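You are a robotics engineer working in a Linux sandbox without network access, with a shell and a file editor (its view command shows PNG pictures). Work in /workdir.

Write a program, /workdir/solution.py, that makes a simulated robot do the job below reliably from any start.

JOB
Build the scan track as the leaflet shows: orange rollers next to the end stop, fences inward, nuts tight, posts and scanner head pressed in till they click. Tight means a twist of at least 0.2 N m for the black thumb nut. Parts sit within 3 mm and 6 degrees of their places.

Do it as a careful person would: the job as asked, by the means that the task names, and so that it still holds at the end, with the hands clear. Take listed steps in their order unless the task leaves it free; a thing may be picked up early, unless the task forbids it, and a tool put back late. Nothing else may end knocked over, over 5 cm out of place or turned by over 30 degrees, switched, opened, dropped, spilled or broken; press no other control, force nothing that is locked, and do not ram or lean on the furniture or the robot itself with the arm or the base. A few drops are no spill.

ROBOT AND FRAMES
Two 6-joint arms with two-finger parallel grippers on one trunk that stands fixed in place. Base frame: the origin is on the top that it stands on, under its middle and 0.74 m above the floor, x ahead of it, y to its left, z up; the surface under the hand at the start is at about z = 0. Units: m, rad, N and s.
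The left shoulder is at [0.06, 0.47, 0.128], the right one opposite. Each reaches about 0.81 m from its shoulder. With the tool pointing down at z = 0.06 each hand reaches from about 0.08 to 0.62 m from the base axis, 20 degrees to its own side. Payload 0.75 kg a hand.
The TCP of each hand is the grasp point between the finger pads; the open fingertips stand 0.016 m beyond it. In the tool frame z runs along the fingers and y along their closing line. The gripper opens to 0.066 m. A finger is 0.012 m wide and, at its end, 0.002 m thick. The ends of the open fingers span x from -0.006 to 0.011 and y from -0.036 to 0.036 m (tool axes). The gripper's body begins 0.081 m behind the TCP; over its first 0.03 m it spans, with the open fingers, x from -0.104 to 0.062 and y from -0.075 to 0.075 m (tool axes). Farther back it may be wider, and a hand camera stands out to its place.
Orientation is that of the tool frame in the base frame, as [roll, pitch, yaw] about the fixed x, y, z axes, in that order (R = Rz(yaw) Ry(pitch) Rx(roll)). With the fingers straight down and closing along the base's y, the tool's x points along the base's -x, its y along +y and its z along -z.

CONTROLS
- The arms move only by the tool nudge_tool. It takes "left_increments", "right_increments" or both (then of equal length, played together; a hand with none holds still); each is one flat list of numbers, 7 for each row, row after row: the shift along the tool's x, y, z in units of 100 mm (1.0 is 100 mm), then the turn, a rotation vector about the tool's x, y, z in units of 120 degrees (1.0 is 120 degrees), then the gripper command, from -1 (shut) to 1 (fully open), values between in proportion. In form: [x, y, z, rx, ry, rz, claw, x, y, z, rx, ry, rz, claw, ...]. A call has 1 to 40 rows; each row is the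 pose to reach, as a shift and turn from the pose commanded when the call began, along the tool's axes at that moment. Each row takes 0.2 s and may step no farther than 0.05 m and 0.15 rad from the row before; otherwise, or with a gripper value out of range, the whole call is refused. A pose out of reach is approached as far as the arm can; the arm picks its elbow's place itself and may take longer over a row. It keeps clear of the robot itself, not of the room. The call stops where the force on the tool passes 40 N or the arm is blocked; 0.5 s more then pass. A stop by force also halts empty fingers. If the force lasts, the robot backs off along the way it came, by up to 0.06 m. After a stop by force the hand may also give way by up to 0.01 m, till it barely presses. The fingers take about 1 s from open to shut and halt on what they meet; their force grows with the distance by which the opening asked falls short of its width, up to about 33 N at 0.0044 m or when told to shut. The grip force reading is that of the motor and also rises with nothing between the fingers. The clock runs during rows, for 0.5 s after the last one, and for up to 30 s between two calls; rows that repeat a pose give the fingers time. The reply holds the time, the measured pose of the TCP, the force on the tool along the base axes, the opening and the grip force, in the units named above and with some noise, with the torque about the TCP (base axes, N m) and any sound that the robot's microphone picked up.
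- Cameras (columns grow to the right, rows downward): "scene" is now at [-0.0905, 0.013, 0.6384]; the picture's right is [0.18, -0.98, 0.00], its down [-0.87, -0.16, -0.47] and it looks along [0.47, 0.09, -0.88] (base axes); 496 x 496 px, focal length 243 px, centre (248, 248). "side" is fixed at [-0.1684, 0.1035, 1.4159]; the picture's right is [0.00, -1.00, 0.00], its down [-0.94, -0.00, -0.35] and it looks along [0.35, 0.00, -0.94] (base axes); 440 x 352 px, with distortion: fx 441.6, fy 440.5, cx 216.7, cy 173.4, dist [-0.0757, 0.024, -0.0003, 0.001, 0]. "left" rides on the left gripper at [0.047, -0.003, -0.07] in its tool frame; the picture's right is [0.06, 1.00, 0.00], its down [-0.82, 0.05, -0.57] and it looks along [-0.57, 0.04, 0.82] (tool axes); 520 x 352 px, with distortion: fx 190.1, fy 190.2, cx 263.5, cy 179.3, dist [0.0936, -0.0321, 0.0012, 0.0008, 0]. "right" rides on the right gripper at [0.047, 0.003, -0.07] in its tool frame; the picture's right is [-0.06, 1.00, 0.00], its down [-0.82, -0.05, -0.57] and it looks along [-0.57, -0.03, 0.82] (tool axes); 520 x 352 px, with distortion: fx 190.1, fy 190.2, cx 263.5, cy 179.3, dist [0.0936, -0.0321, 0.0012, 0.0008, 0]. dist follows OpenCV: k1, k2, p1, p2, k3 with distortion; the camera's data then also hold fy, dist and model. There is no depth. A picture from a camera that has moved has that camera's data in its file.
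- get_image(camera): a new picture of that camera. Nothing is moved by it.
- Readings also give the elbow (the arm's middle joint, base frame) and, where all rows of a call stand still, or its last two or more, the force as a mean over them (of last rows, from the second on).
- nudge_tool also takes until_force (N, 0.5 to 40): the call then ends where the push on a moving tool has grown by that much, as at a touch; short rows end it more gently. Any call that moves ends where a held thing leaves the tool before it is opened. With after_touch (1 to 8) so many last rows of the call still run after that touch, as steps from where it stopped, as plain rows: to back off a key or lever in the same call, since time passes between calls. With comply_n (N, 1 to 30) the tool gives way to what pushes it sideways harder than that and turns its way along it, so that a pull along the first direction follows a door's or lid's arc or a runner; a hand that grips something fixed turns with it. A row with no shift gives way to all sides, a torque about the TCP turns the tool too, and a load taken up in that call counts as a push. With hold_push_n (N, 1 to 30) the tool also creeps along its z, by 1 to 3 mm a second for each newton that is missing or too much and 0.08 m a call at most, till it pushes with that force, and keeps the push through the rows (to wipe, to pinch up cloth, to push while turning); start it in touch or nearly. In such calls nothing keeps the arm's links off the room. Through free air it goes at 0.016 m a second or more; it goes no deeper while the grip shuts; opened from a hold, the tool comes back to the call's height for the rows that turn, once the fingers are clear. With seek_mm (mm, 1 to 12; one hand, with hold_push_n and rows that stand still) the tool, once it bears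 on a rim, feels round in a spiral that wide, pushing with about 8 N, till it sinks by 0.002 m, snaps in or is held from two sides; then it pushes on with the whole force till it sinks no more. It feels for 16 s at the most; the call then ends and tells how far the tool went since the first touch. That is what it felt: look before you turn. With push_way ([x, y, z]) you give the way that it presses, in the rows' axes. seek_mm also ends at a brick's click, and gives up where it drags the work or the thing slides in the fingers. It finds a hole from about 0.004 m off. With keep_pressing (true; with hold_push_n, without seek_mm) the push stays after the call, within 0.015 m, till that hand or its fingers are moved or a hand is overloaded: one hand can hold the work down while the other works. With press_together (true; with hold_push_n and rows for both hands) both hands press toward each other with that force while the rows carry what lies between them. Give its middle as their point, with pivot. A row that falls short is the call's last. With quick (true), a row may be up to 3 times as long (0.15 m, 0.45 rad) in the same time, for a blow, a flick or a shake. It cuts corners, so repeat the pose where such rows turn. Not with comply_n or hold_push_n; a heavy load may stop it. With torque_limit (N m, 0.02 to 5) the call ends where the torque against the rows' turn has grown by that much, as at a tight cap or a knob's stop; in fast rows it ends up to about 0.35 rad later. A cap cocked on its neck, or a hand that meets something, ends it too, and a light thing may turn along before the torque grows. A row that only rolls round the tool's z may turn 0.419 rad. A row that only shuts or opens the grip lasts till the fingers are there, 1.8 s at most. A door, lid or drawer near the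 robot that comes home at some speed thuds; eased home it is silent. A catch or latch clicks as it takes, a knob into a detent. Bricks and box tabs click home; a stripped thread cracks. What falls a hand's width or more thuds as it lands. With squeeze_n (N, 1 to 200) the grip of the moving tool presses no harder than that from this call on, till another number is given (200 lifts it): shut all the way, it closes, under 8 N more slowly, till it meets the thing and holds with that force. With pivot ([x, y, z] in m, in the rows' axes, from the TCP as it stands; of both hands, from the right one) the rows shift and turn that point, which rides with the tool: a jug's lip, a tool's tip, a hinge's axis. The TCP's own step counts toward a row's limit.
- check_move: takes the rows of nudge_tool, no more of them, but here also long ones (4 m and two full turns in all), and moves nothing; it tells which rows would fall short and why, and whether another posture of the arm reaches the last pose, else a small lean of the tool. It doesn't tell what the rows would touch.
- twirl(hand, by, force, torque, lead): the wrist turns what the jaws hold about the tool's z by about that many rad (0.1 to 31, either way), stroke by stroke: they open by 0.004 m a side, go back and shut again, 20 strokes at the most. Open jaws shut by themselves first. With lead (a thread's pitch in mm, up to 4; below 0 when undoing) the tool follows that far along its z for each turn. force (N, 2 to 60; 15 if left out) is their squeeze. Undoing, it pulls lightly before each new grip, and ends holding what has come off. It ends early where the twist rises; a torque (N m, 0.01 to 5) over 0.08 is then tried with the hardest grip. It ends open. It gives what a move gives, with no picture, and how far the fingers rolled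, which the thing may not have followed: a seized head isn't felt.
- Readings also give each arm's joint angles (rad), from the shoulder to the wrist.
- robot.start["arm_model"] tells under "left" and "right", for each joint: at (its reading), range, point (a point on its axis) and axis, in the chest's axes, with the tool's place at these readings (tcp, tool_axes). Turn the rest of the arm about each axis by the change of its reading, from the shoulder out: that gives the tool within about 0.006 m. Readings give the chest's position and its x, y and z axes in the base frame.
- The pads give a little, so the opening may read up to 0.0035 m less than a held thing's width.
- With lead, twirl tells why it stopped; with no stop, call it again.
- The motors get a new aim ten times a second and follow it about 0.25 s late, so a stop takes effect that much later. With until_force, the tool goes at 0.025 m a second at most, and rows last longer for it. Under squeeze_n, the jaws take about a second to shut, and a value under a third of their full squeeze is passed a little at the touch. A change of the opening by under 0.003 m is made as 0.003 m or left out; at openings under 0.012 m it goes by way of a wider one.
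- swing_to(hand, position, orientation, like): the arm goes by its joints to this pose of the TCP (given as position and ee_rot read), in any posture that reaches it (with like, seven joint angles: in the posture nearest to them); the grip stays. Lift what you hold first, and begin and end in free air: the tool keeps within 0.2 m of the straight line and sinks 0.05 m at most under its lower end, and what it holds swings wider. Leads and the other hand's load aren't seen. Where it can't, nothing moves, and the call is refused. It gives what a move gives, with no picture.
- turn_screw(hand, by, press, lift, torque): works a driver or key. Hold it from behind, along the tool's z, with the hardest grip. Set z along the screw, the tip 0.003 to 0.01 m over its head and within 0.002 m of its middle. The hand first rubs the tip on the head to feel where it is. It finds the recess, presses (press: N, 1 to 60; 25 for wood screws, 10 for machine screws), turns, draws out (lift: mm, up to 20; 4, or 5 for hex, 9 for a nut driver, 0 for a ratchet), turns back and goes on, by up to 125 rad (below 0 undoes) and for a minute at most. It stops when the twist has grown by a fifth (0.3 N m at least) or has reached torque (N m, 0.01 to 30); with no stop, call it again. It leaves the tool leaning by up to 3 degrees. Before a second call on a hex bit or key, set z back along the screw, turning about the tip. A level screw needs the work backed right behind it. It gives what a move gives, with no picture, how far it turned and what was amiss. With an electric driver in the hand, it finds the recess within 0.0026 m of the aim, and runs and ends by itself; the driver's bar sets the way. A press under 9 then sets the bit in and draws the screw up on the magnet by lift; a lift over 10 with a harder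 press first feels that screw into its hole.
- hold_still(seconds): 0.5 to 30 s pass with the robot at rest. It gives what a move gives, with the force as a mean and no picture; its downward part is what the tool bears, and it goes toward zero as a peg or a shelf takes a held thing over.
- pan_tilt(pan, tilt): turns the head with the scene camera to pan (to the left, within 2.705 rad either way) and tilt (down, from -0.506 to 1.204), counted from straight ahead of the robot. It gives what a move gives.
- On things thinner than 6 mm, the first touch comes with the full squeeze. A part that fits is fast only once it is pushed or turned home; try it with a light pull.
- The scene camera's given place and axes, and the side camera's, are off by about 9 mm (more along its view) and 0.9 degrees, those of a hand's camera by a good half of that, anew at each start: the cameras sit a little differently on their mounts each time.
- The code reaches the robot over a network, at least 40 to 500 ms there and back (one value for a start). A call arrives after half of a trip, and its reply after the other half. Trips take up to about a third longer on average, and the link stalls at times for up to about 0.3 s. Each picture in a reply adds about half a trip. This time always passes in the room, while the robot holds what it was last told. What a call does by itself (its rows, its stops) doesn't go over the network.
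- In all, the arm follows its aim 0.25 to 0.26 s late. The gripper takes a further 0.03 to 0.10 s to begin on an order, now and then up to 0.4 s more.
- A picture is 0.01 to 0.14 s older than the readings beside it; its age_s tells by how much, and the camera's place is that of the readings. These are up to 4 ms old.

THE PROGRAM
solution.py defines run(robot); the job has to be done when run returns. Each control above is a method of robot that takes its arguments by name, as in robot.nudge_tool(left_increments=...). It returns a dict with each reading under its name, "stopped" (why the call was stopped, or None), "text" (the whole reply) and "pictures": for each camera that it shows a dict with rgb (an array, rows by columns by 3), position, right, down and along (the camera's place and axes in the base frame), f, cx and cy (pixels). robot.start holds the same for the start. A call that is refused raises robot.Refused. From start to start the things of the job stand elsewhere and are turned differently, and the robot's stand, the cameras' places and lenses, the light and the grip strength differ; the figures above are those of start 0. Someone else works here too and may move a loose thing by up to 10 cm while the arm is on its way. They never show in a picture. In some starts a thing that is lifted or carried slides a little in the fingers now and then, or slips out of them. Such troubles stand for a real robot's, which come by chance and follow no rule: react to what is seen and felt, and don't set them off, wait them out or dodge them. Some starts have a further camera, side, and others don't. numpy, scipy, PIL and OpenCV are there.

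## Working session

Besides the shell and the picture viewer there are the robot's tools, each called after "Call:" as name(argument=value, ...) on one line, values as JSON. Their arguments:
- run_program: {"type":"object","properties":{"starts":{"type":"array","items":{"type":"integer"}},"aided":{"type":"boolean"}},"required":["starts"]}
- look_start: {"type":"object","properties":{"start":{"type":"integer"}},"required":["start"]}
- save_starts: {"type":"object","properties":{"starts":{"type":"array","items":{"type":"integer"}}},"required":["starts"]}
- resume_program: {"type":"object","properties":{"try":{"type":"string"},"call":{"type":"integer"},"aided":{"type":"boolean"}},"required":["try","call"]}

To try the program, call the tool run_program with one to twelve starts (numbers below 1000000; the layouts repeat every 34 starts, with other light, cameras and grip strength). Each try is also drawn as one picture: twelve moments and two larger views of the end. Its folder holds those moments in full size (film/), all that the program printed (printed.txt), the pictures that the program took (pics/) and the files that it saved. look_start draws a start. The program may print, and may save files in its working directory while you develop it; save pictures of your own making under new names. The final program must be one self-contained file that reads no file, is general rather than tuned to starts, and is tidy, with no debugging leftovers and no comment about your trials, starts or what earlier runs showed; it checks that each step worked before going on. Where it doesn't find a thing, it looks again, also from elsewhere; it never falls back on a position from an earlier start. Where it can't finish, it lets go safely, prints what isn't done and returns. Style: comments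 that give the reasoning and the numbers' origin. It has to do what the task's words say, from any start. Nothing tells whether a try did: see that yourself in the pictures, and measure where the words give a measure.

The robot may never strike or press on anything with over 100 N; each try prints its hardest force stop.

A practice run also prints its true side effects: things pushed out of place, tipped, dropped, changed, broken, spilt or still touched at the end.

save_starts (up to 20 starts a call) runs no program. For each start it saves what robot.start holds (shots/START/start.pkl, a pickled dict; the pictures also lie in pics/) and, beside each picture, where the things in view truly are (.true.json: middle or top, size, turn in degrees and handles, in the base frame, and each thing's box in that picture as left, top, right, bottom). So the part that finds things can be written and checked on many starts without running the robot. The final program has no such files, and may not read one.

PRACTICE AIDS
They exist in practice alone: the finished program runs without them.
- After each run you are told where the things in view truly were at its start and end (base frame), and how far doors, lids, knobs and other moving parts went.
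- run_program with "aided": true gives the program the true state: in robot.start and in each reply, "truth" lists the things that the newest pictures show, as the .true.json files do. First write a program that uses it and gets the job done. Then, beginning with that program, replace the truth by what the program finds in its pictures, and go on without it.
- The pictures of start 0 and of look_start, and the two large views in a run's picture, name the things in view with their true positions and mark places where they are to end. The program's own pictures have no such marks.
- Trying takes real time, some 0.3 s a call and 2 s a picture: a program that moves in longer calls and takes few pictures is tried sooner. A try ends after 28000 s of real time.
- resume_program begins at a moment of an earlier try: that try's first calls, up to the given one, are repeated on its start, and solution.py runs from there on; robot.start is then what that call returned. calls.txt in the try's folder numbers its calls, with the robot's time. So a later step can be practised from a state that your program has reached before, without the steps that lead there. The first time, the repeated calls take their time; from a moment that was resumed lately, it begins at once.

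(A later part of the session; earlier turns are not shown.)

```bash
cd /workdir && cat src/00_geometry.py src/10_arm.py
```

```text
"""Builds the scan track in the leaflet's order.

The arms' readings are some degrees off, while the parts have about a millimetre of play. So both
arms are first calibrated on pictures of the track frame. Each part is then found by its colour,
measured by fitting its edges in a close picture, measured again in the fingers, lowered into its
seat in small felt steps, and checked in one more picture.

Lengths are in mm and angles in rad; a pose is a 4x4 matrix, or a stack of them.
"""
import copy
import itertools
import re

import cv2
import numpy as np
from scipy.optimize import least_squares
from scipy.spatial import ConvexHull
from scipy.spatial.transform import Rotation

X, Y, Z = 0, 1, 2
DEG = np.pi / 180
UP = np.array([0.0, 0.0, 1.0])


class Trouble(Exception):
    """A step that did not work out."""


# ---------------------------------------------------------------------------------- geometry

def turn(axis, angle):
    angle = np.asarray(angle, float)
    pose = np.tile(np.eye(4), angle.shape + (1, 1))
    i, j = (axis + 1) % 3, (axis + 2) % 3
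    pose[..., i, i] = pose[..., j, j] = np.cos(angle)
    pose[..., j, i] = np.sin(angle)
    pose[..., i, j] = -np.sin(angle)
    return pose


def shift(x=0.0, y=0.0, z=0.0):
    x, y, z = np.broadcast_arrays(x, y, z)
    pose = np.tile(np.eye(4), x.shape + (1, 1))
    pose[..., :3, 3] = np.stack([x, y, z], -1)
    return pose


def invert(pose):
    return np.linalg.inv(pose)


def apply(pose, points):
    return points @ np.swapaxes(pose[..., :3, :3], -1, -2) + pose[..., None, :3, 3]


def from_step(step):
    """The pose of a step: a shift and a rotation vector, six numbers."""
    step = np.asarray(step, float)
    pose = shift(step[..., 0], step[..., 1], step[..., 2])
    pose[..., :3, :3] = Rotation.from_rotvec(step[..., 3:]).as_matrix()
    return pose


def step_between(start, end):
    """The step from one pose to another, along the axes of the first."""
    pose = invert(start) @ end
    return np.concatenate([pose[..., :3, 3], Rotation.from_matrix(pose[..., :3, :3]).as_rotvec()], -1)


def norm(vectors):
    return np.linalg.norm(vectors, axis=-1)


def apart(first, second):
    return norm(first[..., :3, 3] - second[..., :3, 3])


def raised(pose, height):
    return shift(z=height) @ pose


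def doubt(pose, side, height, yaw, tilt):
    """Covariance of a step from the pose, given deviations about the room's axes (mm, degrees)."""
    axes = np.kron(np.eye(2), pose[:3, :3].T)
    return axes @ np.diag(np.square([side, side, height, tilt * DEG, tilt * DEG, yaw * DEG])) @ axes.T


def lattice(*axes):
    return np.array(list(itertools.product(*axes)), float)


def spread(low, high, pitch):
    """Evenly spaced values from low to high, no more than about a pitch apart."""
    count = int(round((high - low) / pitch)) + 1
    return np.linspace(low, high, count) if count > 1 else np.array([(low + high) / 2])


CUBE = lattice(*[(-1, 1)] * 3)
# The tool with its fingers down, closing along y; the hand's camera is on the tool's +x side.
DOWN = turn(Y, np.pi)


# -------------------------------------------------------------------------------------- arms

# The chain of the arm model in the start readings: each joint's offset from the last, and its axis.
CHAIN = (((0, 0, 0), Z), ((0, 0, 0), Y), ((59.55, 0, 300), Y), ((0, 0, 300), Z), ((0, 0, 0), Y), ((0, 0, 0), Z))
WRIST_TO_TCP = 199.7
UPPER_ARM, FOREARM = np.hypot(59.55, 300), 300.0
STRAIGHT_ELBOW = np.arctan2(59.55, 300)
# Inside the joints' ranges, and off the two singular postures (straight elbow, straight wrist).
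LOWEST_JOINTS = np.array([-2.2, -1.2, STRAIGHT_ELBOW + 0.24, -1.7, 0.3, -2.9])
HIGHEST_JOINTS = np.array([2.2, 1.17, 2.75, 1.7, 2.14, 2.9])
OPEN = 66.0
STIFFNESS = np.array([43, 265, 227, 10, 90, 10])       # N m/rad: each joint's torque against its lag, as measured
# How far an arm differs from its model, as deviations: joint zeros, the foot's shift and tilt,
# and the camera's seat. They follow from the errors that the robot's description states.
ARM_DOUBT = np.array([3 * DEG] * 6 + [5.0] * 3 + [0.5 * DEG] * 2 + [5.0] * 3 + [0.4 * DEG] * 3)
# How far the aim must lead each joint to move it backward or forward, against friction and sag:
# first guesses from the stated sag, and how far every fine move may refine them.
FIRST_LEAD = np.array([[-0.3, -1.3, -1.1, -0.3, -0.2, -0.3], [0.3, -0.2, -0.1, 0.3, 0.2, 0.3]]) * DEG
LEAD_RANGE = np.array([0.5, 1.3, 0.9, 0.5, 0.5, 0.5]) * DEG
CONTACT = 6.0           # N; joint friction alone reads up to about 4


def link_poses(foot, joints):
    """The pose after each joint, and last that of the tool."""
    poses = [foot]
    for index, (offset, axis) in enumerate(CHAIN):
        poses.append(poses[-1] @ shift(*offset) @ turn(axis, joints[..., index]))
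    return poses[1:] + [poses[-1] @ shift(z=WRIST_TO_TCP)]


def solve_joints(foot, tool):
    """The joints for a tool pose, elbow up. Out of reach, the elbow comes out straight."""
    axes = np.tensordot(invert(foot)[:3], tool, (1, -2))       # the tool's axes and place, seen from the foot
    wrist = axes[..., 3] - WRIST_TO_TCP * axes[..., 2]
    waist, out, up = np.arctan2(wrist[1], wrist[0]), np.hypot(wrist[0], wrist[1]), wrist[2]
    bend = np.arccos(np.clip((out ** 2 + up ** 2 - UPPER_ARM ** 2 - FOREARM ** 2) / (2 * UPPER_ARM * FOREARM), -1, 1))
    lean = np.arctan2(out, up) - np.arctan2(FOREARM * np.sin(bend), UPPER_ARM + FOREARM * np.cos(bend))
    # Undo the waist's turn and the forearm's slope; what is left is the wrist's.
    cos, sin = np.cos(waist)[..., None], np.sin(waist)[..., None]
    ahead, y = cos * axes[0] + sin * axes[1], cos * axes[1] - sin * axes[0]
    cos, sin = np.cos(lean + bend)[..., None], np.sin(lean + bend)[..., None]
    x, z = cos * ahead - sin * axes[2], sin * ahead + cos * axes[2]
    return np.stack([waist, lean - STRAIGHT_ELBOW, bend + STRAIGHT_ELBOW, np.arctan2(y[..., 2], x[..., 2]),
                     np.arccos(np.clip(z[..., 2], -1, 1)), np.arctan2(z[..., 1], -z[..., 0])], -1)


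def camera_pose(data):
    left, _, right = np.linalg.svd(np.array([data["right"], data["down"], data["along"]]).T)
    pose = shift(*(1000 * np.array(data["position"])))
    pose[:3, :3] = left @ right
    return pose


class Arm:
    """One arm. "Joints" are always as the motors read them; "tool" and "camera" are true poses."""

    def __init__(self, robot, hand):
        self.robot, self.hand = robot, hand
        self.side = 1 if hand == "left" else -1
        chest = np.array(robot.start["chest position"])
        self.foot = shift(*(1000 * (chest + robot.start["arm_model"][hand]["point"][1])))
        self.error = np.zeros(len(ARM_DOUBT))
        self.clicks = 0                     # how many were heard in this step while this arm moved
        self.read(robot.start)
        self.mount = invert(self.read_pose) @ camera_pose(robot.start["pictures"][hand])
        self.aim = self.joints.copy()       # the commanded joints, from which rows are counted
        self.aim_known, self.stopped = False, None
        self.opening = OPEN                 # the commanded opening
        self.lead = FIRST_LEAD.copy()
        # Waist turned outward and hand high: clear of the work, the other arm and the head's view.
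        self.parking = np.array([0.3 * self.side, -0.2, 1.75, 0.0, 1.6, 0.0])

    def read(self, reply):
        self.reply = reply
        self.clicks += len(re.findall("heard:.*(snap|click)", reply.get("text", "")))
        self.read_pose = shift(*(1000 * np.array(reply[self.hand + "_position"])))
        self.read_pose[:3, :3] = Rotation.from_euler("xyz", reply[self.hand + "_ee_rot"]).as_matrix()
        self.joints = solve_joints(self.foot, self.read_pose)
        self.gap = 1000 * reply[self.hand + "_finger_gap"]
        self.force = np.array(reply.get(self.hand + "_mean force", reply[self.hand + "_contact_force"]))
        self.twist = -np.dot(reply[self.hand + "_torque"], self.read_pose[:3, Z])       # N m against a forward roll

    def true_foot(self, error):
        return self.foot @ from_step(np.r_[error[6:11], 0])

    def links(self, joints, error=None):
        error = self.error if error is None else error
        return link_poses(self.true_foot(error), joints + error[:6])

    def tool(self, joints=None):
        return self.links(self.joints if joints is None else joints)[-1]

    @property
    def pose(self):
        return self.tool()

    def camera(self, joints=None, error=None):
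        error = self.error if error is None else error
        return self.links(self.joints if joints is None else joints, error)[-1] @ self.mount @ from_step(error[11:])

    def solve(self, tool):
        """The joints that put the tool at a pose, and whether they are allowed."""
        true = solve_joints(self.true_foot(self.error), tool)
        joints = true - self.error[:6]
        allowed = ((joints >= LOWEST_JOINTS) & (joints <= HIGHEST_JOINTS)).all(-1)
        return joints, allowed & (true[..., 2] > STRAIGHT_ELBOW + 0.1)

    def solve_leaning(self, tool):
        """The joints for the TCP's place, with the tool leant toward the shoulder as far as need be."""
        way = tool[:3, 3] - self.foot[:3, 3]
        pivot = shift(*tool[:3, 3]) @ turn(Z, np.arctan2(way[1], way[0]))
        joints, allowed = self.solve(pivot @ turn(Y, -np.arange(60) * DEG) @ invert(pivot) @ tool)
        return joints[allowed.argmax()] if allowed.any() else None

    def own_room(self, joints):
        """The robot stops the fingers' slide 103 mm from a point 105 mm over the arm's foot; how far off that is."""
        point = apply(invert(link_poses(self.foot, joints)[-1]), np.r_[self.foot[:2, 3], 105][None])[..., 0, :]
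        return norm(np.maximum(np.abs(point - [0, 0, -96]) - [35, 75, 15], 0)) - 103

    def jacobian(self):
        poses = self.links(self.joints)
        axes = np.array([pose[:3, axis] for pose, (_, axis) in zip(poses, CHAIN)])
        levers = poses[-1][:3, 3] - np.array([pose[:3, 3] for pose in poses[:-1]])
        return np.hstack([np.cross(axes, levers), axes]).T

    def play(self, aims, rest=1, pace=1.0, **options):
        """Command the joints through these aims and rest there for some rows; False if it was stopped."""
        rows = []
        for start, end in zip([self.aim] + list(aims), aims):
            for count in itertools.count(1):
                joints = np.linspace(start, end, count + 1)
                tools = link_poses(self.foot, joints)[-1]
                steps = step_between(tools[:-1], tools[1:])
                # A row may step 50 mm and 0.15 rad.
                if norm(steps[:, :3]).max() < 47 * pace and norm(steps[:, 3:]).max() < 0.145 * pace:
                    break
            rows.extend(joints[1:])
        rows.extend([rows[-1]] * rest)
        for first in range(0, len(rows), 40):
            joints = np.array([self.aim] + rows[first:first + 40])
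            tools = link_poses(self.foot, joints)[-1]
            steps = step_between(tools[0], tools[1:]) / np.repeat([100, 120 * DEG], 3)
            increments = np.c_[steps, np.full(len(steps), 2 * self.opening / OPEN - 1)]
            if not self.nudge(increments, joints[-1], **options):
                return False
        return True

    def nudge(self, rows, aim, **options):
        try:
            self.read(self.robot.nudge_tool(**{self.hand + "_increments": rows.ravel().tolist()}, **options))
        except self.robot.Refused as refusal:
            raise Trouble(f"a move of the {self.hand} arm was refused: {refusal}") from None
        self.aim = aim
        self.stopped = self.reply["stopped"] or ("out of reach" if "out of reach" in self.reply["text"] else None)
        if self.stopped:
            self.aim, self.aim_known = self.joints.copy(), False     # the command now lies about where the tool is
        return not self.stopped

    def roll(self, wrist, step=0.41, **options):
        """Turn only the last joint, to this angle; False if it was stopped. Such a row may turn 0.419 rad."""
        angle = wrist - self.aim[5]
        rows = np.zeros((min(int(abs(angle) / step) + 2, 40), 7))
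        rows[:, 5] = np.minimum(np.arange(1, len(rows) + 1) / (len(rows) - 1), 1) * angle / (120 * DEG)
        rows[:, 6] = 2 * self.opening / OPEN - 1
        return self.nudge(rows, np.r_[self.aim[:5], wrist], **options)

    def press(self, newtons, aside=(0, 0)):
        """Bear down harder by this much, and aim aside. Each joint winds up by its share, so that the force is upright."""
        jacobian = self.jacobian()
        steer = np.linalg.solve(jacobian, np.r_[aside, 0, 0, 0, 0])
        return self.play([self.aim + steer - newtons * jacobian[Z] / 1000 / STIFFNESS], rest=2)

    def relax(self):
        self.play([self.joints + self.lead.mean(0)])

    def fix_aim(self):
        """In free air, make the commanded pose known again: only swing_to takes an absolute one."""
        if not self.aim_known:
            aim = np.clip(self.joints + self.lead.mean(0), LOWEST_JOINTS, HIGHEST_JOINTS)
            tool = link_poses(self.foot, aim)[-1]
            like = np.insert(aim * [-self.side, 1, 1, -self.side, 1, -self.side], 2, 0)
            try:
                self.read(self.robot.swing_to(
                    hand=self.hand, position=(tool[:3, 3] / 1000).tolist(),
                    orientation=Rotation.from_matrix(tool[:3, :3]).as_euler("xyz").tolist(), like=like.tolist()))
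            except self.robot.Refused:
                return
            self.aim, self.aim_known = aim, not self.reply["stopped"]

    def sweep(self, path, pace):
        """A coarse move through free air."""
        # Each corner is given twice, or the arm would cut it.
        if not self.play(np.repeat(path, 2, 0) + self.lead.mean(0), 0, pace):
            raise Trouble(f"the {self.hand} arm was stopped on its way: {self.stopped}")

    def glide(self, tool, learn=True, rest=1, **options):
        """A fine, straight move. The aim leads each joint by its friction; False if it was stopped."""
        start = self.tool()
        way = step_between(start, tool)
        count = int(max(norm(way[:3]) / 12, norm(way[3:]) / 0.05)) + 1
        path, _ = self.solve(start @ from_step(np.linspace(0, 1, count + 1)[1:, None] * way))
        if np.abs(path[-1] - self.joints).max() > 1.0 or apart(self.tool(path[-1]), tool) > 3:
            raise Trouble(f"the {self.hand} arm cannot reach on in a straight line")
        travel = path[-1] - self.joints
        forward, each = (travel > 0).astype(int), np.arange(6)
        moving = np.abs(travel) > 0.06 * DEG      # less than this the motors do not resolve
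        lead = np.where(moving, self.lead[forward, each], np.clip(self.aim - self.joints, *self.lead))
        if not self.play(list(path + lead), rest, **options):
            return False
        if learn and self.force[Z] < CONTACT:       # a hand that bears on something tells nothing of friction
            short = np.clip(np.where(moving, path[-1] - self.joints, 0), -DEG, DEG)
            self.lead[forward, each] += 0.7 * short
            self.lead[1 - forward, each] += 0.3 * short
            self.lead = np.clip(np.sort(self.lead, 0), FIRST_LEAD - LEAD_RANGE, FIRST_LEAD + LEAD_RANGE)
        return True

    def settle(self, tool, points=np.zeros((1, 3)), within=0.8, tries=4):
        """Glide to a pose until some points on the tool are over their places, or it is stopped; gives the worst miss."""
        for _ in range(tries):
            self.glide(tool)
            miss = max(apply(self.tool(), points) - apply(tool, points), key=lambda each: norm(each[:2]))
            if self.stopped or (norm(miss[:2]) < within and abs(miss[Z]) < 2 * within):
                break
        return miss

    def set_fingers(self, opening):
        self.opening = float(np.clip(opening, 0, OPEN))
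        return self.play([self.aim])

    def grips(self, width):
        """Whether the fingers are shut on something of this width. The pads give by up to 3.5 mm."""
        return self.opening == 0 and -4.5 < self.gap - width < 1.5
```

```bash
cd /workdir && cat src/20_vision.py
```

```text
# ------------------------------------------------------------------------------------ vision

# Hue (degrees), its tolerance, and the least and most saturation of each colour, in the plane of
# log(red / green) and log(blue / green) with the grey table as zero. Measured on the parts.
HUES = {"blue": (152, 25, 0.25, 2.0), "orange": (-52, 14, 0.75, 3.0), "red": (-5, 20, 0.5, 3.0),
        "yellow": (-81, 12, 0.7, 4.0), "wood": (-53, 22, 0.2, 0.75), "green": (-138, 30, 0.3, 3.0)}
UNDECIDED = 0.3         # the score of what a picture does not show; a clear edge scores about 0.6, none 0.1


def ramp(values, low, high):
    return np.clip((values - low) / (high - low), 0, 1)


class Picture:
    """A picture with its camera's true pose, the table's grey in it, and a mask of what the robot hides."""

    def __init__(self, data, pose, grey=None):
        self.rgb = np.asarray(data["rgb"])[..., :3]
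        self.size = np.array(self.rgb.shape[1::-1])
        self.pose, self.grey = pose, grey
        self.focus = np.array([data["f"], data.get("fy", data["f"])])
        self.centre = np.array([data["cx"], data["cy"]])
        self.lens = np.array(data.get("dist", np.zeros(5)), float)
        self.hidden = np.zeros(self.rgb.shape[:2], bool)
        # The square root evens out the grain, so that edges on dark parts count as well.
        self.smooth = cv2.GaussianBlur(np.sqrt(255 * self.rgb.astype(np.float32)), (0, 0), 0.7)
        self.maps = {}

    def pixels(self, local):
        """Where points given in the camera's frame show (OpenCV's lens model)."""
        depth = np.maximum(local[..., 2], 1.0)
        x, y = local[..., 0] / depth, local[..., 1] / depth
        square = np.minimum(x * x + y * y, 3.0)
        k1, k2, p1, p2 = self.lens[:4]
        gain = 1 + k1 * square + k2 * square * square
        return np.stack([x * gain + 2 * p1 * x * y + p2 * (square + 2 * x * x),
                         y * gain + 2 * p2 * x * y + p1 * (square + 2 * y * y)], -1) * self.focus + self.centre

    def project(self, pose, points):
        return self.pixels(apply(invert(self.pose) @ pose, points))

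    def on_level(self, pixels, height):
        """The points at a height that show at these pixels."""
        rays = np.c_[(pixels - self.centre) / self.focus, np.ones(len(pixels))] * 100
        for _ in range(8):
            rays[:, :2] += (pixels - self.pixels(rays)) / self.focus * 90
        rays = rays @ self.pose[:3, :3].T
        return self.pose[:3, 3] + rays * ((height - self.pose[2, 3]) / np.minimum(rays[:, 2], -1e-6))[:, None]

    def index(self, pixels):
        """Rows and columns of pixels, and which of them are in view."""
        whole = np.rint(np.clip(pixels, -9, 9999)).astype(np.int32)
        seen = ((whole > 2) & (whole < self.size - 3)).all(-1)
        whole[~seen] = 0
        return whole[..., 1], whole[..., 0], seen & ~self.hidden[whole[..., 1], whole[..., 0]]

    def hide(self, pose, solids, margin):
        """Mask the convex hull of each set of points."""
        mask = np.zeros(self.hidden.shape, np.uint8)
        for points in solids:
            outline = np.clip(self.project(pose, points), -3000, 3000).astype(np.int32)
            cv2.fillConvexPoly(mask, cv2.convexHull(outline), 1)
        self.hidden |= cv2.dilate(mask, cv2.getStructuringElement(cv2.MORPH_ELLIPSE, (2 * margin + 1,) * 2)) > 0

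    def table_grey(self):
        """The table's colour: it is the commonest bright, unsaturated one in front of the robot."""
        rows, columns, seen = self.index(self.project(np.eye(4), lattice(range(50, 550, 10), range(-400, 400, 10), [0])))
        if seen.sum() < 200:
            rows, columns, seen = *np.nonzero(~self.hidden), slice(None)
        colours = self.rgb[rows[seen], columns[seen]] + 4.0
        colours = colours[np.ptp(np.log(colours), axis=1) < 0.45]
        return np.median(colours[colours.sum(1) >= np.median(colours.sum(1))], 0)

    def colour(self, name):
        """How well each pixel has a colour, from 0 to 1."""
        if name not in self.maps:
            logs = np.log((cv2.GaussianBlur(self.rgb.astype(np.float32), (0, 0), 0.5) + 4) / self.grey)
            red, blue, light = logs[..., 0] - logs[..., 1], logs[..., 2] - logs[..., 1], logs.mean(2)
            saturation = np.hypot(red, blue)
            plain = ramp(saturation, 0.3, 0.18)
            if name in HUES:
                hue, tolerance, least, most = HUES[name]
                off = np.abs((np.arctan2(blue, red) / DEG - hue + 180) % 360 - 180)
                match = (ramp(off, 1.4 * tolerance, 0.7 * tolerance) * ramp(saturation, 0.7 * least, 1.2 * least)
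                         * ramp(saturation, 1.2 * most, 0.8 * most))
            else:
                # Light varies over the table, so brightness is taken against the neighbourhood's.
                around = cv2.medianBlur(np.clip(128 + 60 * light, 0, 255).astype(np.uint8), 41)
                light = light - np.maximum((around - 128.0) / 60, -0.35)
                rough = cv2.blur(norm(np.stack(np.gradient(cv2.GaussianBlur(light, (0, 0), 0.8)), -1)), (3, 3))
                match = plain * {"black": ramp(light, -0.45, -0.8), "white": ramp(light, -0.05, 0.2),
                                 "steel": ramp(rough, 0.015, 0.05) * ramp(light, -1.2, -0.8),
                                 "table": ramp(light, -0.5, -0.35) * ramp(rough, 0.06, 0.04)}[name]
            self.maps[name] = match.astype(np.float32)
        return self.maps[name]

    def edge_map(self, reach):
        """For eight directions, how clearly an edge across that direction runs within some pixels."""
        if reach not in self.maps:
            across = cv2.Sobel(self.smooth, cv2.CV_32F, 1, 0) / 8
            down = cv2.Sobel(self.smooth, cv2.CV_32F, 0, 1) / 8
            xx, xy, yy = (across * across).sum(2), (across * down).sum(2), (down * down).sum(2)
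            strength, direction = (xx + yy) / (xx + yy + 36), 0.5 * np.arctan2(2 * xy, xx - yy)
            disc = cv2.getStructuringElement(cv2.MORPH_ELLIPSE, (2 * reach - 1,) * 2)
            self.maps[reach] = np.array([
                cv2.GaussianBlur(cv2.dilate(strength * np.cos(direction - np.float32(k * np.pi / 8)) ** 8, disc),
                                 (0, 0), 0.7 * reach) for k in range(8)])
        return self.maps[reach]

    def edges_along(self, pixels, normals, reach):
        """Offsets and clarity of the four strongest edges on a short line through each pixel."""
        offsets = np.arange(-reach - 1, reach + 1.01, 0.5)
        profile = 0
        for beside in (-1, 0, 1):
            line = (pixels + beside * normals[:, ::-1] * [-1, 1])[:, None] + offsets[:, None] * normals[:, None]
            profile += cv2.remap(self.smooth, line.astype(np.float32), None, cv2.INTER_LINEAR,
                                 borderMode=cv2.BORDER_REPLICATE) / 3
        rise = profile[:, 2:] - profile[:, :-2]
        slope = norm(rise)
        before, here, after = slope[:, :-2], slope[:, 1:-1], slope[:, 2:]
        peaks = np.where((here > before) & (here >= after) & (here > 2), here / (here + 8), 0)
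        places = offsets[2:-2] + 0.25 * (before - after) / np.minimum(before - 2 * here + after, -1e-6)
        # Blur spreads light, not its root, so the steepest place lies a little to the dark side of the edge.
        places += (rise[:, 1:-1] ** 3 / (profile[:, 2:-2] + 20)).sum(2) / (here ** 2 + 1)
        best = np.argsort(-peaks, 1)[:, :4]
        return np.take_along_axis(places, best, 1), np.take_along_axis(peaks, best, 1)


class Shape:
    """A rigid thing: edges to look for, convex solids that hide edges, and rounded boxes to keep clear of."""

    def __init__(self):
        self.lines, self.rings, self.rods, self.solids, self.blocks = [], [], [], [], []

    def line(self, *corners):
        corners = np.array(corners, float)
        self.lines += list(zip(corners[:-1], corners[1:]))

    def ring(self, centre, radius, axis=Z):
        self.rings.append((np.array(centre, float), radius, axis))

    def solid(self, corners):
        self.solids.append(np.unique(np.round(ConvexHull(corners).equations, 5), axis=0))

    def block(self, low, high, radius=0.0):
        low, high = np.minimum(low, high), np.maximum(low, high)
        self.blocks.append(((low + high) / 2, np.maximum((high - low) / 2 - radius, 0), radius))

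    def box(self, low, high, radius=0.0):
        """Rounded edges show only in the outline, as rods do."""
        corners = lattice(*zip(np.add(low, radius), np.subtract(high, radius)))
        edges = [(a, b) for a, b in itertools.combinations(corners, 2) if (a != b).sum() == 1]
        if radius:
            self.rods += [(a, radius, norm(b - a), (b - a) / norm(b - a)) for a, b in edges]
            ways = np.delete(lattice(*[(-1, 0, 1)] * 3), 13, 0)
            corners = (corners[:, None] + radius * ways / norm(ways)[:, None]).reshape(-1, 3)
        else:
            self.lines += edges
        self.solid(corners)
        self.block(low, high, radius)

    def rod(self, start, radius, length, axis=Z, rims=(0, 1)):
        start, (along, u, v) = np.array(start, float), np.roll(np.eye(3), -axis, 0)
        self.rods.append((start, radius, length, along))
        for end in rims:
            self.ring(start + end * length * along, radius, axis)
        rim = start + radius * 0.99 * np.array([np.cos(a) * u + np.sin(a) * v for a in np.arange(16) * np.pi / 8])
        self.solid(np.r_[rim, rim + length * along])
        self.block(start - radius * (u + v), start + radius * (u + v) + length * along, min(radius, length / 2))

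    def boxes(self):
        """The corners of boxes that about fill the blocks."""
        return [middle + (half + 0.8 * radius) * CUBE for middle, half, radius in self.blocks]

    def edge_points(self, eye, pitch):
        """Points on the edges and on the rods' outlines as seen from the eye, with their directions."""
        lines, points, directions = list(self.lines), [], []
        for start, radius, length, along in self.rods:
            toward = eye - start - along * (along @ (eye - start))
            near = min(radius / max(norm(toward), 1e-6), 0.999)
            toward /= max(norm(toward), 1e-6)
            for side in (1, -1):
                foot = start + radius * (near * toward + side * np.sqrt(1 - near ** 2) * np.cross(along, toward))
                lines.append((foot, foot + length * along))
        for start, end in lines:
            count = max(1, int(norm(end - start) / pitch))
            points.append(np.linspace(start, end, count + 2)[1:-1])
            directions.append(np.tile((end - start) / norm(end - start), (count, 1)))
        for centre, radius, axis in self.rings:
            _, u, v = np.roll(np.eye(3), -axis, 0)
            angles = np.linspace(0, 2 * np.pi, max(8, int(8 * radius / pitch)), endpoint=False)[:, None]
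            points.append(centre + radius * (np.cos(angles) * u + np.sin(angles) * v))
            directions.append(np.cos(angles) * v - np.sin(angles) * u)
        return np.concatenate(points), np.concatenate(directions)

    def hides(self, eye, points):
        hidden = np.zeros(len(points), bool)
        for planes in self.solids:
            closing = (points - eye) @ planes[:, :3].T + 1e-9
            crossing = -(planes[:, :3] @ eye + planes[:, 3] + 0.2) / closing
            hidden |= np.where(closing < 0, crossing, 0).max(1) < np.minimum(np.where(closing > 0, crossing, 1).min(1), 1)
        return hidden


class Outline:
    """The edge points of a shape that a picture should show, given the other things that may hide them."""

    def __init__(self, picture, shape, pose, others=()):
        eye = (invert(pose) @ picture.pose)[:3, 3]
        pitch = max(1.2, 2.5 * norm(eye) / picture.focus[0])
        points, directions = shape.edge_points(eye, pitch)
        local = apply(invert(picture.pose) @ pose, points)
        pixels = picture.pixels(local)
        tangents = picture.project(pose, points + 0.1 * directions) - pixels
        end_on = norm(tangents) * local[:, 2] < 0.03 * picture.focus[0]
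        # Where perspective crowds the points to under 2 px apart, they are thinned out.
        spaced = np.diff(np.floor(np.cumsum(np.minimum(norm(tangents) * 5 * pitch, 1))), prepend=0) > 0
        keep = np.flatnonzero(picture.index(pixels)[2] & (local[:, 2] > 20) & ~end_on & spaced)
        keep = keep[~shape.hides(eye, points[keep])]
        for other, place in others:
            keep = keep[~other.hides((invert(place) @ picture.pose)[:3, 3], apply(invert(place) @ pose, points[keep]))]
        self.points, self.pixels = points[keep], pixels[keep]
        self.normals = tangents[keep, ::-1] * [-1, 1] / norm(tangents[keep])[:, None]
        # A long part's few end points tell as much about its place as all its long edges do. So each
        # point has a share in each of the shape's axes, by how squarely it lies across that axis.
        # Two points' worth is held back, for an axis that the picture shows nothing of.
        across = (self.slopes(picture, pose) * local[keep, 2:] / picture.focus[0]) ** 2
        self.shares = across / (across.sum(0) + 2)

    def slopes(self, picture, pose):
        """How far each point moves across its edge (px) for a millimetre along each of the shape's axes."""
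        moved = picture.project(pose, self.points + 0.01 * np.eye(3)[:, None]) - picture.project(pose, self.points)
        return (moved * self.normals).sum(2).T / 0.01


class Fit:
    """A fitted pose, the information that its edge points gave, and how clearly they bear out each of its axes."""

    def __init__(self, pose, support=np.zeros(3), information=np.zeros((6, 6)), points=0):
        self.pose, self.support, self.information, self.points = pose, support, information, points
        self.score = support[:Z].min()      # a height is known from what a thing rests on, and often hard to see

    def clear(self, kind):
        """Whether it bears out a thing that was not known to be there."""
        return self.support[:Z].min() > kind.least_fit and self.support.mean() > 0.35


def fit_edges(picture, shape, pose, prior, covariance, others=()):
    """Pull a shape's edges onto the picture's by robust least squares, held by what was known before."""
    stiffness = np.linalg.inv(covariance)
    for reach, width in ((6, 2.5), (4, 1.4), (3, 0.9)):
        outline = Outline(picture, shape, pose, others)
        if len(outline.points) < 10:
            return Fit(pose)
        places, clarity = picture.edges_along(outline.pixels, outline.normals, reach)
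        each = np.arange(len(places))
        for _ in range(4):
            pixels = picture.project(pose, outline.points)
            misses = ((pixels - outline.pixels) * outline.normals).sum(1)[:, None] - places
            weights = clarity / (1 + (misses / width) ** 2) ** 2
            miss, weight = misses[each, weights.argmax(1)], weights.max(1)
            slopes = outline.slopes(picture, pose)
            slopes = np.c_[slopes, np.cross(outline.points, slopes)]
            # Neighbouring points share their errors, so each counts as good to only 1 px.
            information = slopes.T @ (slopes * weight[:, None])
            pull = slopes.T @ (weight * miss) + stiffness @ step_between(prior, pose)
            pose = pose @ from_step(-np.linalg.solve(information + stiffness, pull))
    return Fit(pose, UNDECIDED + (weight - UNDECIDED) @ outline.shares, information, len(places))


def scatter(covariance, count):
    return np.random.default_rng(count).multivariate_normal(np.zeros(6), covariance, count, method="eigh")


def colour_score(picture, kind, poses, without=None):
    """How well poses put a thing's coloured points on their colours, and its surroundings off them."""
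    total = 0
    for colour, weight, points in kind.patches:
        if colour != without:
            rows, columns, seen = picture.index(picture.project(poses, points))
            total += weight * np.where(seen, picture.colour(colour)[rows, columns], UNDECIDED).mean(-1)
    return total


def measure(picture, kind, prior, covariance, others=(), slides=()):
    """The best pose near a prior one: a random search that narrows down, then edge fits of its winners.

    If only some of its edges fit there, it is also tried shifted by each of the slides.
    """
    outline = Outline(picture, kind.shape, prior, others)
    if len(outline.points) < 10:
        return Fit(prior)
    some = np.searchsorted(np.cumsum(outline.shares.sum(1)), outline.shares.sum() * np.arange(0.5, 200) / 200)
    points = outline.points[some]
    directions = np.rint(np.arctan2(*outline.normals[some].T[::-1]) * 8 / np.pi).astype(int) % 8
    blur = norm(picture.project(prior @ from_step(scatter(covariance, 40)), points) - outline.pixels[some]).mean()
    steps = scatter(covariance, int(np.clip(300 * blur, 400, 8000)))
    for reach, narrowing in ((4, 0.25), (4, 0.15), (2, 0.08), (1, 0))[(0 if blur > 6 else 2):]:
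        poses = prior @ from_step(steps)
        rows, columns, seen = picture.index(picture.project(poses, points))
        score = np.where(seen, picture.edge_map(reach)[directions, rows, columns], 0.2).mean(1)
        score += 0.3 * colour_score(picture, kind, poses, without="steel")      # from near, steel only mirrors
        score -= 0.003 * (steps @ np.linalg.inv(covariance) * steps).sum(1)
        winners = steps[np.argsort(-score)[:30]]
        steps = np.repeat(winners, 25, 0) + narrowing * scatter(covariance, 750)
    starts = [prior] + list(prior @ from_step(winners[[0, 1, 10]]))

    def merit(fit):
        return fit.support.mean() + 0.3 * colour_score(picture, kind, fit.pose, without="steel")

    best = max((fit_edges(picture, kind.shape, pose, prior, covariance, others) for pose in starts), key=merit)
    if len(slides) and best.support.max() > 0.25 and best.support.min() < 0.4:
        slid = best.pose @ shift(*slides.T)
        other = max((fit_edges(picture, kind.shape, pose, pose, covariance, others) for pose in slid), key=merit)
        best = other if merit(other) > merit(best) + 0.08 else best
    return best


def guess_poses(picture, kind, rest, count, allowed):
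    """The poses that fit a thing's colours best, for one way of resting."""
    colour, _, anchors = kind.patches[0]
    anchors, random = apply(rest, anchors), np.random.default_rng(0)
    pixels = np.argwhere((picture.colour(colour) > 0.5) & ~picture.hidden)[:, ::-1].astype(float)
    seeds = picture.on_level(pixels, anchors[:, Z].mean())
    seeds = seeds[allowed(seeds)]
    if not len(seeds):
        return
    # Each guess puts some point of that colour on some pixel of that colour.
    draws = int(np.clip(40 * len(seeds), 2000, 30000))
    seeds, anchors = random.choice(seeds, draws), random.choice(anchors, draws)
    guesses = (shift(seeds[:, X], seeds[:, Y]) @ turn(Z, random.uniform(-1, 1, draws) * kind.most_turned)
               @ shift(-anchors[:, X], -anchors[:, Y]) @ rest)
    scores = np.concatenate([colour_score(picture, kind, some) for some in np.array_split(guesses, 10)])
    for _ in range(count):
        if scores.max() < 0.2:
            return
        pose = guesses[scores.argmax()]
        for side, yaw in ((8, 6), (4, 3), (2, 1)):
            near = pose @ from_step(scatter(doubt(pose, side, 0, yaw, 0), 400))
            pose = near[colour_score(picture, kind, near).argmax()]
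        scores[kind.overlap(guesses[scores.argmax()], guesses) | kind.overlap(pose, guesses)] = 0
        yield pose
        if kind.has_ends:       # colour alone does not tell them apart
            middle = apply(pose, kind.patches[0][2]).mean(0)
            yield shift(*middle) @ turn(Z, np.pi) @ shift(*-middle) @ pose


def detect(picture, kind, rests, count, allowed, others, deviations=(5, 2, 2, 0.7)):
    """Up to count things of a kind that rest in one of these ways where allowed(points) holds, best first."""
    found = []
    for rest in rests:
        for pose in guess_poses(picture, kind, rest, count + 4, allowed):
            fit = measure(picture, kind, pose, doubt(pose, *deviations), others, kind.slides)
            fit.score = fit.support.mean() * max(colour_score(picture, kind, fit.pose), 0)
            if fit.score > kind.least_found and allowed(fit.pose[None, :3, 3])[0]:
                found.append(fit)
    kept = []
    for fit in sorted(found, key=lambda f: -f.score):
        if not any(kind.overlap(fit.pose, other.pose) for other in kept):
            kept.append(fit)
    return kept[:count]
```

```bash
cd /workdir && cat src/30_kit.py
```

```text
# ----------------------------------------------------------------------------------- the kit
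# All sizes were measured on the parts, by fitting these shapes to calibrated pictures.

SLOTS = -159 + 48 * np.arange(7)        # the rollers' pockets along the frame; +x is the end stop's end
STOP_SLOT, MIDDLE = 169, -15            # the rails and the posts' ears are centred on MIDDLE
WALL_TOP, WALL_LINE, EAR_TOP, EAR_LINE, AXLES = 40, 76, 27, 106, 33
STUDS = lattice((MIDDLE - 120, MIDDLE + 120), (-WALL_LINE, WALL_LINE))
TRAY_PLACES, TRAY_AXLES, STAND_PLACES = 46 * np.arange(-3, 4), 24, (-62, 0, 62)
RAIL_BASE, POST_SHOULDER, BEAM_SOCKET, HEAD_TOP, STAND_TOP = 6, 115, 16, 32, 20
FINGERTIP, NUT_GRASP = 16, 20           # beyond the TCP; and the TCP over a nut's foot, which keeps the tips clear
HALF_TURNS = turn(Z, [0, np.pi])
ALL_ROUND = turn(Z, np.arange(24) * 15 * DEG)
ROLLER_SEATS = shift(SLOTS, 0, AXLES) @ turn(Z, np.pi / 2)


class Kind:
    """What all things of one kind share."""

    has_ends = False            # whether a half turn makes a difference
    rests = [np.eye(4)]         # how it can lie on the table; the first is the way that it is best set down
    alike = np.eye(4)[None]     # turns that leave it the same
    most_turned = np.pi         # how far it may be turned from the base's axes
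    easy_tilt = 20 * DEG        # a tilt of the tool that does little harm at its seat
    off_middle = 0.0            # how far toward the camera's side it is best held, so that one end shows
    skews = []                  # turns (degrees about its axes) that the closing fingers may give it
    shelves = None, []          # a kind of carrier, and places on it to set the part down at
    table_cost = 0.0            # what it costs to set it down on the table
    probes = np.zeros((1, 3))   # points that tell whether it sits in its seat
    wrist = (0.0, 2.0)          # the wrist's angle at the seat: best within the second number of the first
    pressed, proud = None, 0.0  # how it is pressed home, if it is, and how high it may stand till then
    slides = ()                 # shifts along its length, which its long edges do not tell
    least_found = 0.12          # scores below which it counts as not found, or not measured
    least_fit = 0.25

    def __init__(self, name, **traits):
        self.name, self.shape, self.patches = name, Shape(), []
        vars(self).update(traits)

    def paint(self, colour, weight, *axes):
        """Points that show a colour, or with a negative weight, points around it that do not."""
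        self.patches.append((colour, weight, lattice(*axes) if len(axes) == 3 else axes[0]))

    def overlap(self, pose, others):
        """Whether the origins of other poses lie within this one's outline, seen from above."""
        corners = np.array([middle + side * (half + radius + 5) for middle, half, radius in self.shape.blocks for side in (1, -1)])
        offset = (others[..., :3, 3] - pose[:3, 3]) * [1, 1, 0] @ pose[:3, :3]
        return ((offset > corners.min(0)) & (offset < corners.max(0))).all(-1)


def circle(radius, height, count=12):
    angles = np.arange(count) * 2 * np.pi / count
    return np.c_[radius * np.cos(angles), radius * np.sin(angles), np.full(count, height)]


def grasps(places, tilts, depth=0.0, yaw=0.0):
    """Tool poses in a part's frame: over each place, tilted about the closing line, held off by depth."""
    return np.array([shift(*place) @ turn(Z, yaw) @ turn(Y, tilt * DEG) @ DOWN @ shift(z=-depth)
                     for place in places for tilt in tilts])


def pressing(name, height, width, spare):
    """A push with the fingers' ends on a face at this height; tilted, they bear on it with one edge."""
    tilts = np.arange(-30, 31, 5)
    kind = Kind(name, alike=ALL_ROUND, width=width, spare=spare)
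    kind.grasps = shift(z=height) @ turn(Y, tilts * DEG) @ DOWN @ shift(np.interp(tilts, (-10, 10), (-8, 1)), 0, -FINGERTIP)
    return kind


def make_frame():
    kind = Kind("frame", has_ends=True, rests=[shift(z=5)], least_found=0.2, least_fit=0.3)      # on 5 mm feet
    shape, low, top = kind.shape, 1.5, WALL_TOP
    for x in (-185, 185):
        shape.line((x, -88, low), (x, 88, low))
    shape.block((-185, -88, 0), (185, 88, 2))
    for side in (1, -1):
        inner, line, outer = 64 * side, WALL_LINE * side, 88 * side
        shape.solid(lattice((-185, 185), (line, outer), (0, top)))
        shape.block((-185, inner, 0), (185, outer, top))
        shape.line((-185, outer, low), (-185, outer, top), (185, outer, top), (185, outer, low), (-185, outer, low))
        for x in (-185, 185):
            shape.line((x, outer, top), (x, inner, top), (x, inner, low))
        last, last_lip = -185, -185
        for x, half, bottom in [(x, 4.4, 29) for x in SLOTS] + [(STOP_SLOT, 3.5, 3)]:
            lip = half + 2      # each pocket's mouth has a 2 mm chamfer
            tooth = ((last, 0), (last, top - 2), (last_lip, top), (x - lip, top), (x - half, top - 2), (x - half, 0))
            shape.solid([(u, y, z) for y in (inner, line) for u, z in tooth])
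            shape.solid(lattice((x - half, x + half), (inner, line), (0, bottom)))
            shape.line((last_lip, inner, top), (x - lip, inner, top), (x - lip, line, top), (x + lip, line, top), (x + lip, inner, top))
            shape.line((x - half, line, top - 2), (x - half, inner, top - 2), (x - half, inner, bottom),
                       (x + half, inner, bottom), (x + half, inner, top - 2), (x + half, line, top - 2))
            last, last_lip = x + half, x + lip
        shape.solid(lattice((last_lip, 185), (inner, line), (0, top)))
        shape.line((last_lip, inner, top), (185, inner, top))
        shape.box((MIDDLE - 16, outer, low), (MIDDLE + 16, 122 * side, EAR_TOP))
        shape.ring((MIDDLE, EAR_LINE * side, EAR_TOP), 5)
    for x, y in STUDS:
        shape.rod((x, y, top), 3, 14)
    kind.paint("blue", 1, spread(-175, 175, 35), (-80, -40, 0, 40, 80), [2])
    kind.paint("blue", -0.5, (-205, 205), spread(-60, 60, 30), [0])
    return kind


def make_roller(colour):
    """Its axis is x."""
    kind = Kind(colour + " roller", rests=[shift(z=14)], width=28, spare=9, first_touch=11)
    kind.shape.rod((-60, 0, 0), 14, 120, X)
    kind.shape.rod((-74.5, 0, 0), 3.8, 149, X)
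    kind.paint(colour, 1, spread(-54, 54, 12), (-7, 0, 7), [0])
    if colour != "orange":
        kind.paint("orange", -1, spread(-54, 54, 12), [0], [0])
    kind.alike = (HALF_TURNS[:, None] @ turn(X, np.arange(-40, 41, 5) * DEG)).reshape(-1, 4, 4)
    kind.grasps = grasps(lattice((-25, -12, 0, 15, 28), [0], [0]), range(-30, 31, 5), depth=6)
    kind.off_middle, kind.probes = 15, lattice((-70, 70), [0], [0])
    kind.shelves, kind.table_cost = ("frame", ROLLER_SEATS), 15.0       # on the table it might roll away
    return kind


def make_stop():
    kind = Kind("end stop", alike=HALF_TURNS, width=20, spare=14, first_touch=38, slides=lattice([0], range(-60, 61, 5), [0]))
    kind.shape.box((-10, -62, 0), (10, 62, 66), radius=1.8)
    for side in (1, -1):
        kind.shape.box((-3, 62 * side, 2.5), (3, 74.5 * side, 37.5))
    kind.paint("red", 1, (-7, 7), spread(-56, 56, 16), spread(6, 62, 14))
    kind.grasps = grasps(lattice([0], (-35, -15, 0, 15, 35), [56]), range(-40, 41, 5), yaw=np.pi / 2)
    kind.off_middle, kind.probes = 15, lattice([0], (-68, 68), [38])
    kind.skews = [(0, roll, yaw) for roll in (-10, 0, 10) for yaw in range(-45, 46, 15)]
    return kind


def make_rail():
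    """Its length is x; the fence stands on the +y edge and is what the fingers hold."""
    kind = Kind("rail", has_ends=True, width=6, spare=16, first_touch=15, least_fit=0.2, slides=lattice(range(-100, 101, 5), [0], [0]))
    shape = kind.shape
    shape.box((-165, -12, 0), (165, 12, RAIL_BASE))
    for x in (-120, 120):
        shape.ring((x, 0, RAIL_BASE), 4.7)
    fence = ((-85, RAIL_BASE), (-70, 30), (70, 30), (85, RAIL_BASE))
    for y in (6, 12):
        shape.line(*[(x, y, z) for x, z in fence])
    for x, z in fence:
        shape.line((x, 6, z), (x, 12, z))
    shape.solid([(x, y, z) for x, z in fence for y in (6, 12)])
    shape.block((-80, 6, 0), (80, 12, 30))
    kind.paint("yellow", 0.6, spread(-158, 158, 20), (-7, 7), [3])
    kind.paint("yellow", 0.4, spread(-65, 65, 13), [9], (15, 26))
    one_way = grasps(lattice((-55, -35, -15, 15, 35, 55), [9], [26]), range(-35, 36, 5))
    kind.grasps = np.r_[one_way, one_way @ turn(Z, np.pi)]
    kind.off_middle, kind.probes = 35, lattice((-120, 120), [0], [0])
    kind.skews = [(roll, 0, 0) for roll in range(-20, 21, 5)]
    on_rollers = shift(MIDDLE - 8, [-20, 0, 20], AXLES + 14)[:, None] @ HALF_TURNS
    kind.shelves = "frame", on_rollers.reshape(-1, 4, 4)
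    return kind


def make_nut():
    kind = Kind("nut", alike=ALL_ROUND, easy_tilt=1.1 * DEG, width=25.5, spare=12, first_touch=8.5)
    kind.wrist = (-2.3, 0.3)                # wound back, so that the first stroke is a long one
    kind.shape.rod((0, 0, 2.5), 13, 9.5)    # twelve-sided; its hub lies hidden below
    kind.shape.block((-6, -6, 0), (6, 6, 3))
    kind.shape.ring((0, 0, 12), 4.3)
    kind.paint("black", 1, np.r_[circle(8, 11), circle(8, 5)])
    kind.paint("black", -1, circle(26, 6))
    kind.grasps = grasps([(0, 0, NUT_GRASP)], (-30, -20, -10, -4, 0, 4, 10, 20, 30))
    return kind


def make_post():
    """Its origin is where it bears on the stand or the ear; a peg lies below, the beam's pin on top."""
    kind = Kind("post", alike=ALL_ROUND, table_cost=10.0, width=16, spare=18, first_touch=16, slides=lattice([0], [0], range(-40, 41, 5)))
    kind.shape.rod((0, 0, 0), 8, POST_SHOULDER)
    kind.shape.rod((0, 0, POST_SHOULDER), 5, 14.5, rims=())
    kind.shape.ring((0, 0, POST_SHOULDER + 16), 3.5)        # the pin's end is chamfered
    kind.shape.rod((0, 0, -14), 4.8, 14, rims=(0,))
    kind.paint("steel", 1, [0], [0], spread(5, 110, 8))
    # One that lies on the table is taken with the very tips.
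    kind.grasps = np.r_[grasps([(0, 0, 85)], range(-60, 61, 5)), grasps([(0, 0, 75)], (-90, -60, -50, -40, 40, 50, 60, 90), depth=13)]
    kind.probes, kind.rests = lattice([0], [0], (0, 60)), [shift(z=8) @ turn(Y, np.pi / 2), shift(z=15.3)]
    kind.shelves, kind.proud = ("stand", shift(0, STAND_PLACES[::2], STAND_TOP)), 2.5
    # The smooth post slides through the fingers at about 20 N. Shut on the pin, they bear on its shoulder.
    kind.pressed = pressing("post", POST_SHOULDER + 2, width=9.6, spare=16)
    return kind


def make_beam():
    kind = Kind("beam", alike=HALF_TURNS, width=32, spare=14, first_touch=16, slides=lattice(range(-80, 81, 5), [0], [0]))
    kind.shape.box((-122, -16, 0), (122, 16, 12))
    kind.shape.rod((0, 0, 12), 15.5, BEAM_SOCKET - 12)
    kind.shape.ring((0, 0, BEAM_SOCKET), 10.2)
    for x in (-EAR_LINE, EAR_LINE):
        kind.shape.ring((x, 0, 12), 6)
    kind.paint("black", 1, np.r_[spread(-116, -24, 13), spread(24, 116, 13)], (-10, 10), [6])
    kind.paint("black", -1, spread(-130, 130, 26), (-30, 30), [5])
    kind.grasps = grasps(lattice(range(-60, 61, 20), [0], [18]), range(-40, 41, 5))
    kind.probes = lattice((-EAR_LINE, EAR_LINE), [0], [0])
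    return kind


def make_head():
    """Its origin is where it bears on the stand or the socket; its spigot lies below."""
    kind = Kind("scanner head", alike=ALL_ROUND, table_cost=3.0, width=42, spare=14, first_touch=16, least_found=0.15)
    kind.shape.rod((0, 0, 0), 21, HEAD_TOP - 4.5)
    kind.shape.block((-17, -17, 0), (17, 17, HEAD_TOP), 10)         # its top is rounded
    kind.shape.ring((0, 0, HEAD_TOP), 9)
    kind.shape.rod((0, 0, -14.5), 9.5, 14.5)
    kind.paint("white", 0.6, np.r_[circle(14, 10), circle(14, 27)])
    kind.paint("white", -0.3, np.r_[circle(40, 16, 8), [(0, 0, 60)]])
    kind.paint("green", 0.4, circle(3, HEAD_TOP, 6))
    kind.paint("black", 0.3, circle(5, -8, 6))
    kind.paint("red", 0.3, circle(3, -15, 6))
    kind.grasps = grasps([(0, 0, 18)], np.r_[-180:-60:10, -60:60:5, 60:180:10], depth=6)
    kind.rests = [shift(z=21) @ turn(Y, np.pi / 2), shift(z=15), shift(z=HEAD_TOP) @ turn(Y, np.pi)]
    kind.shelves, kind.proud = ("stand", [shift(z=STAND_TOP)]), 4.5
    kind.pressed = pressing("scanner head", HEAD_TOP + 2, width=0, spare=26)       # open, to either side of its lamp
    return kind


def make_tray(filled):
    """The rollers' tray; its length is x. It is looked for with its rollers in it."""
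    kind = Kind("tray")
    for side in (1, -1):
        kind.shape.box((-152, 64 * side, 0), (152, 74 * side, 27))
    kind.shape.box((-152, -64, 0), (152, 64, 4))
    for x in TRAY_PLACES if filled else ():
        kind.shape.rod((x, -60, TRAY_AXLES), 14, 120, Y)
    kind.paint("wood", 0.7, spread(-146, 146, 15), (-70, 70), [22])
    kind.paint("wood", 0.3, (-148, 148), (-70, 70), (8, 22))
    kind.paint("wood", -0.4, (-166, 166), (-70, 70), [14])
    kind.paint("table", -0.6, spread(-140, 140, 23), (-50, 0, 50), [15])
    return kind


def make_stand(filled):
    """The stand of the posts and the scanner head; its length is y. It is looked for with them in it."""
    kind = Kind("stand")
    kind.shape.box((-22, -80, 0), (22, 80, STAND_TOP))
    for y in STAND_PLACES[::2]:
        kind.shape.ring((0, y, STAND_TOP), 5.8)
    kind.paint("wood", 0.7, (-17, 17), (-74, -48, -36, 36, 48, 74), [12])
    kind.paint("wood", -0.7, (-55, 55), spread(-80, 80, 40), [10])
    if filled:
        kind.shape.rod((0, 0, STAND_TOP), 21, HEAD_TOP - 4.5)
        kind.shape.ring((0, 0, STAND_TOP + HEAD_TOP), 9)
        for y in STAND_PLACES[::2]:
            kind.shape.rod((0, y, STAND_TOP), 8, POST_SHOULDER, rims=())
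        kind.paint("green", 0.3, circle(3, STAND_TOP + 30, 6))
    return kind


def make_leaflet():
    """An A3 sheet that leans back by 30 degrees; z runs up the sheet and +x into its prop."""
    kind = Kind("leaflet", rests=[turn(Y, 30.5 * DEG)], most_turned=0.7, least_found=0.1)
    kind.shape.line((0, -210, 0), (0, -210, 297), (0, 210, 297), (0, 210, 0), (0, -210, 0))
    for z in (95, 181, 266):
        kind.shape.line((0, -202, z), (0, 202, z))
    for y in (-101, 0, 101):
        kind.shape.line((0, y, 95), (0, y, 266))
    kind.shape.block((0, -210, 0), (100, 210, 297))
    # The frame as drawn in the first step, bare paper around it, and the red end in three later views.
    kind.paint("blue", 0.5, np.array([(0, y, 216 + 0.25 * (y - 150) + z) for y in range(120, 181, 15) for z in (-8, 8)]))
    kind.paint("blue", -0.5, [0], (120, 150, 180), (176, 280))
    kind.paint("red", 0.5, np.array([(0, -185, 218), (0, -187, 226), (0, -16, 34), (0, -8, 26), (0, -170, 35), (0, -170, 55)]))
    return kind


FRAME, STEEL, ORANGE, STOP = make_frame(), make_roller("steel"), make_roller("orange"), make_stop()
RAIL, NUT, POST, BEAM, HEAD = make_rail(), make_nut(), make_post(), make_beam(), make_head()
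TRAY, FULL_TRAY, STAND, FULL_STAND = make_tray(False), make_tray(True), make_stand(False), make_stand(True)
LEAFLET = make_leaflet()

# The leaflet's steps in its order: each kind, what carries it, and its seats there. A rail's fence faces inward.
STEPS = ((STEEL, FRAME, ROLLER_SEATS[:5]), (ORANGE, FRAME, ROLLER_SEATS[5:]), (STOP, FRAME, [shift(STOP_SLOT, 0, 2)]),
         (RAIL, FRAME, shift(MIDDLE, [-WALL_LINE, WALL_LINE], WALL_TOP) @ HALF_TURNS),
         (NUT, FRAME, shift(*STUDS.T, WALL_TOP + RAIL_BASE)), (POST, FRAME, shift(MIDDLE, [-EAR_LINE, EAR_LINE], EAR_TOP)),
         (BEAM, FRAME, [shift(MIDDLE, 0, EAR_TOP + POST_SHOULDER) @ turn(Z, np.pi / 2)]),
         (HEAD, BEAM, [shift(z=BEAM_SOCKET + 2.5)]))

# A finger's cross-sections, from pictures at several openings: z, x from and to, and thickness.
FINGER = np.array([(FINGERTIP, -2, 9.5, 2), (-12, -9, 15, 12), (-40, -17, 21.5, 23), (-48, -20, 28, 25),
                   (-61, -23, 26, 25), (-68, -23, 22, 25)])


def finger_solids(gap):
    return [np.array([(x, side * (gap / 2 + y), z) for z, low, high, thickness in pair
                      for x in (low, high) for y in (max(0, -0.07 * z), thickness)])
            for side in (1, -1) for pair in zip(FINGER[:-1], FINGER[1:])]
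```

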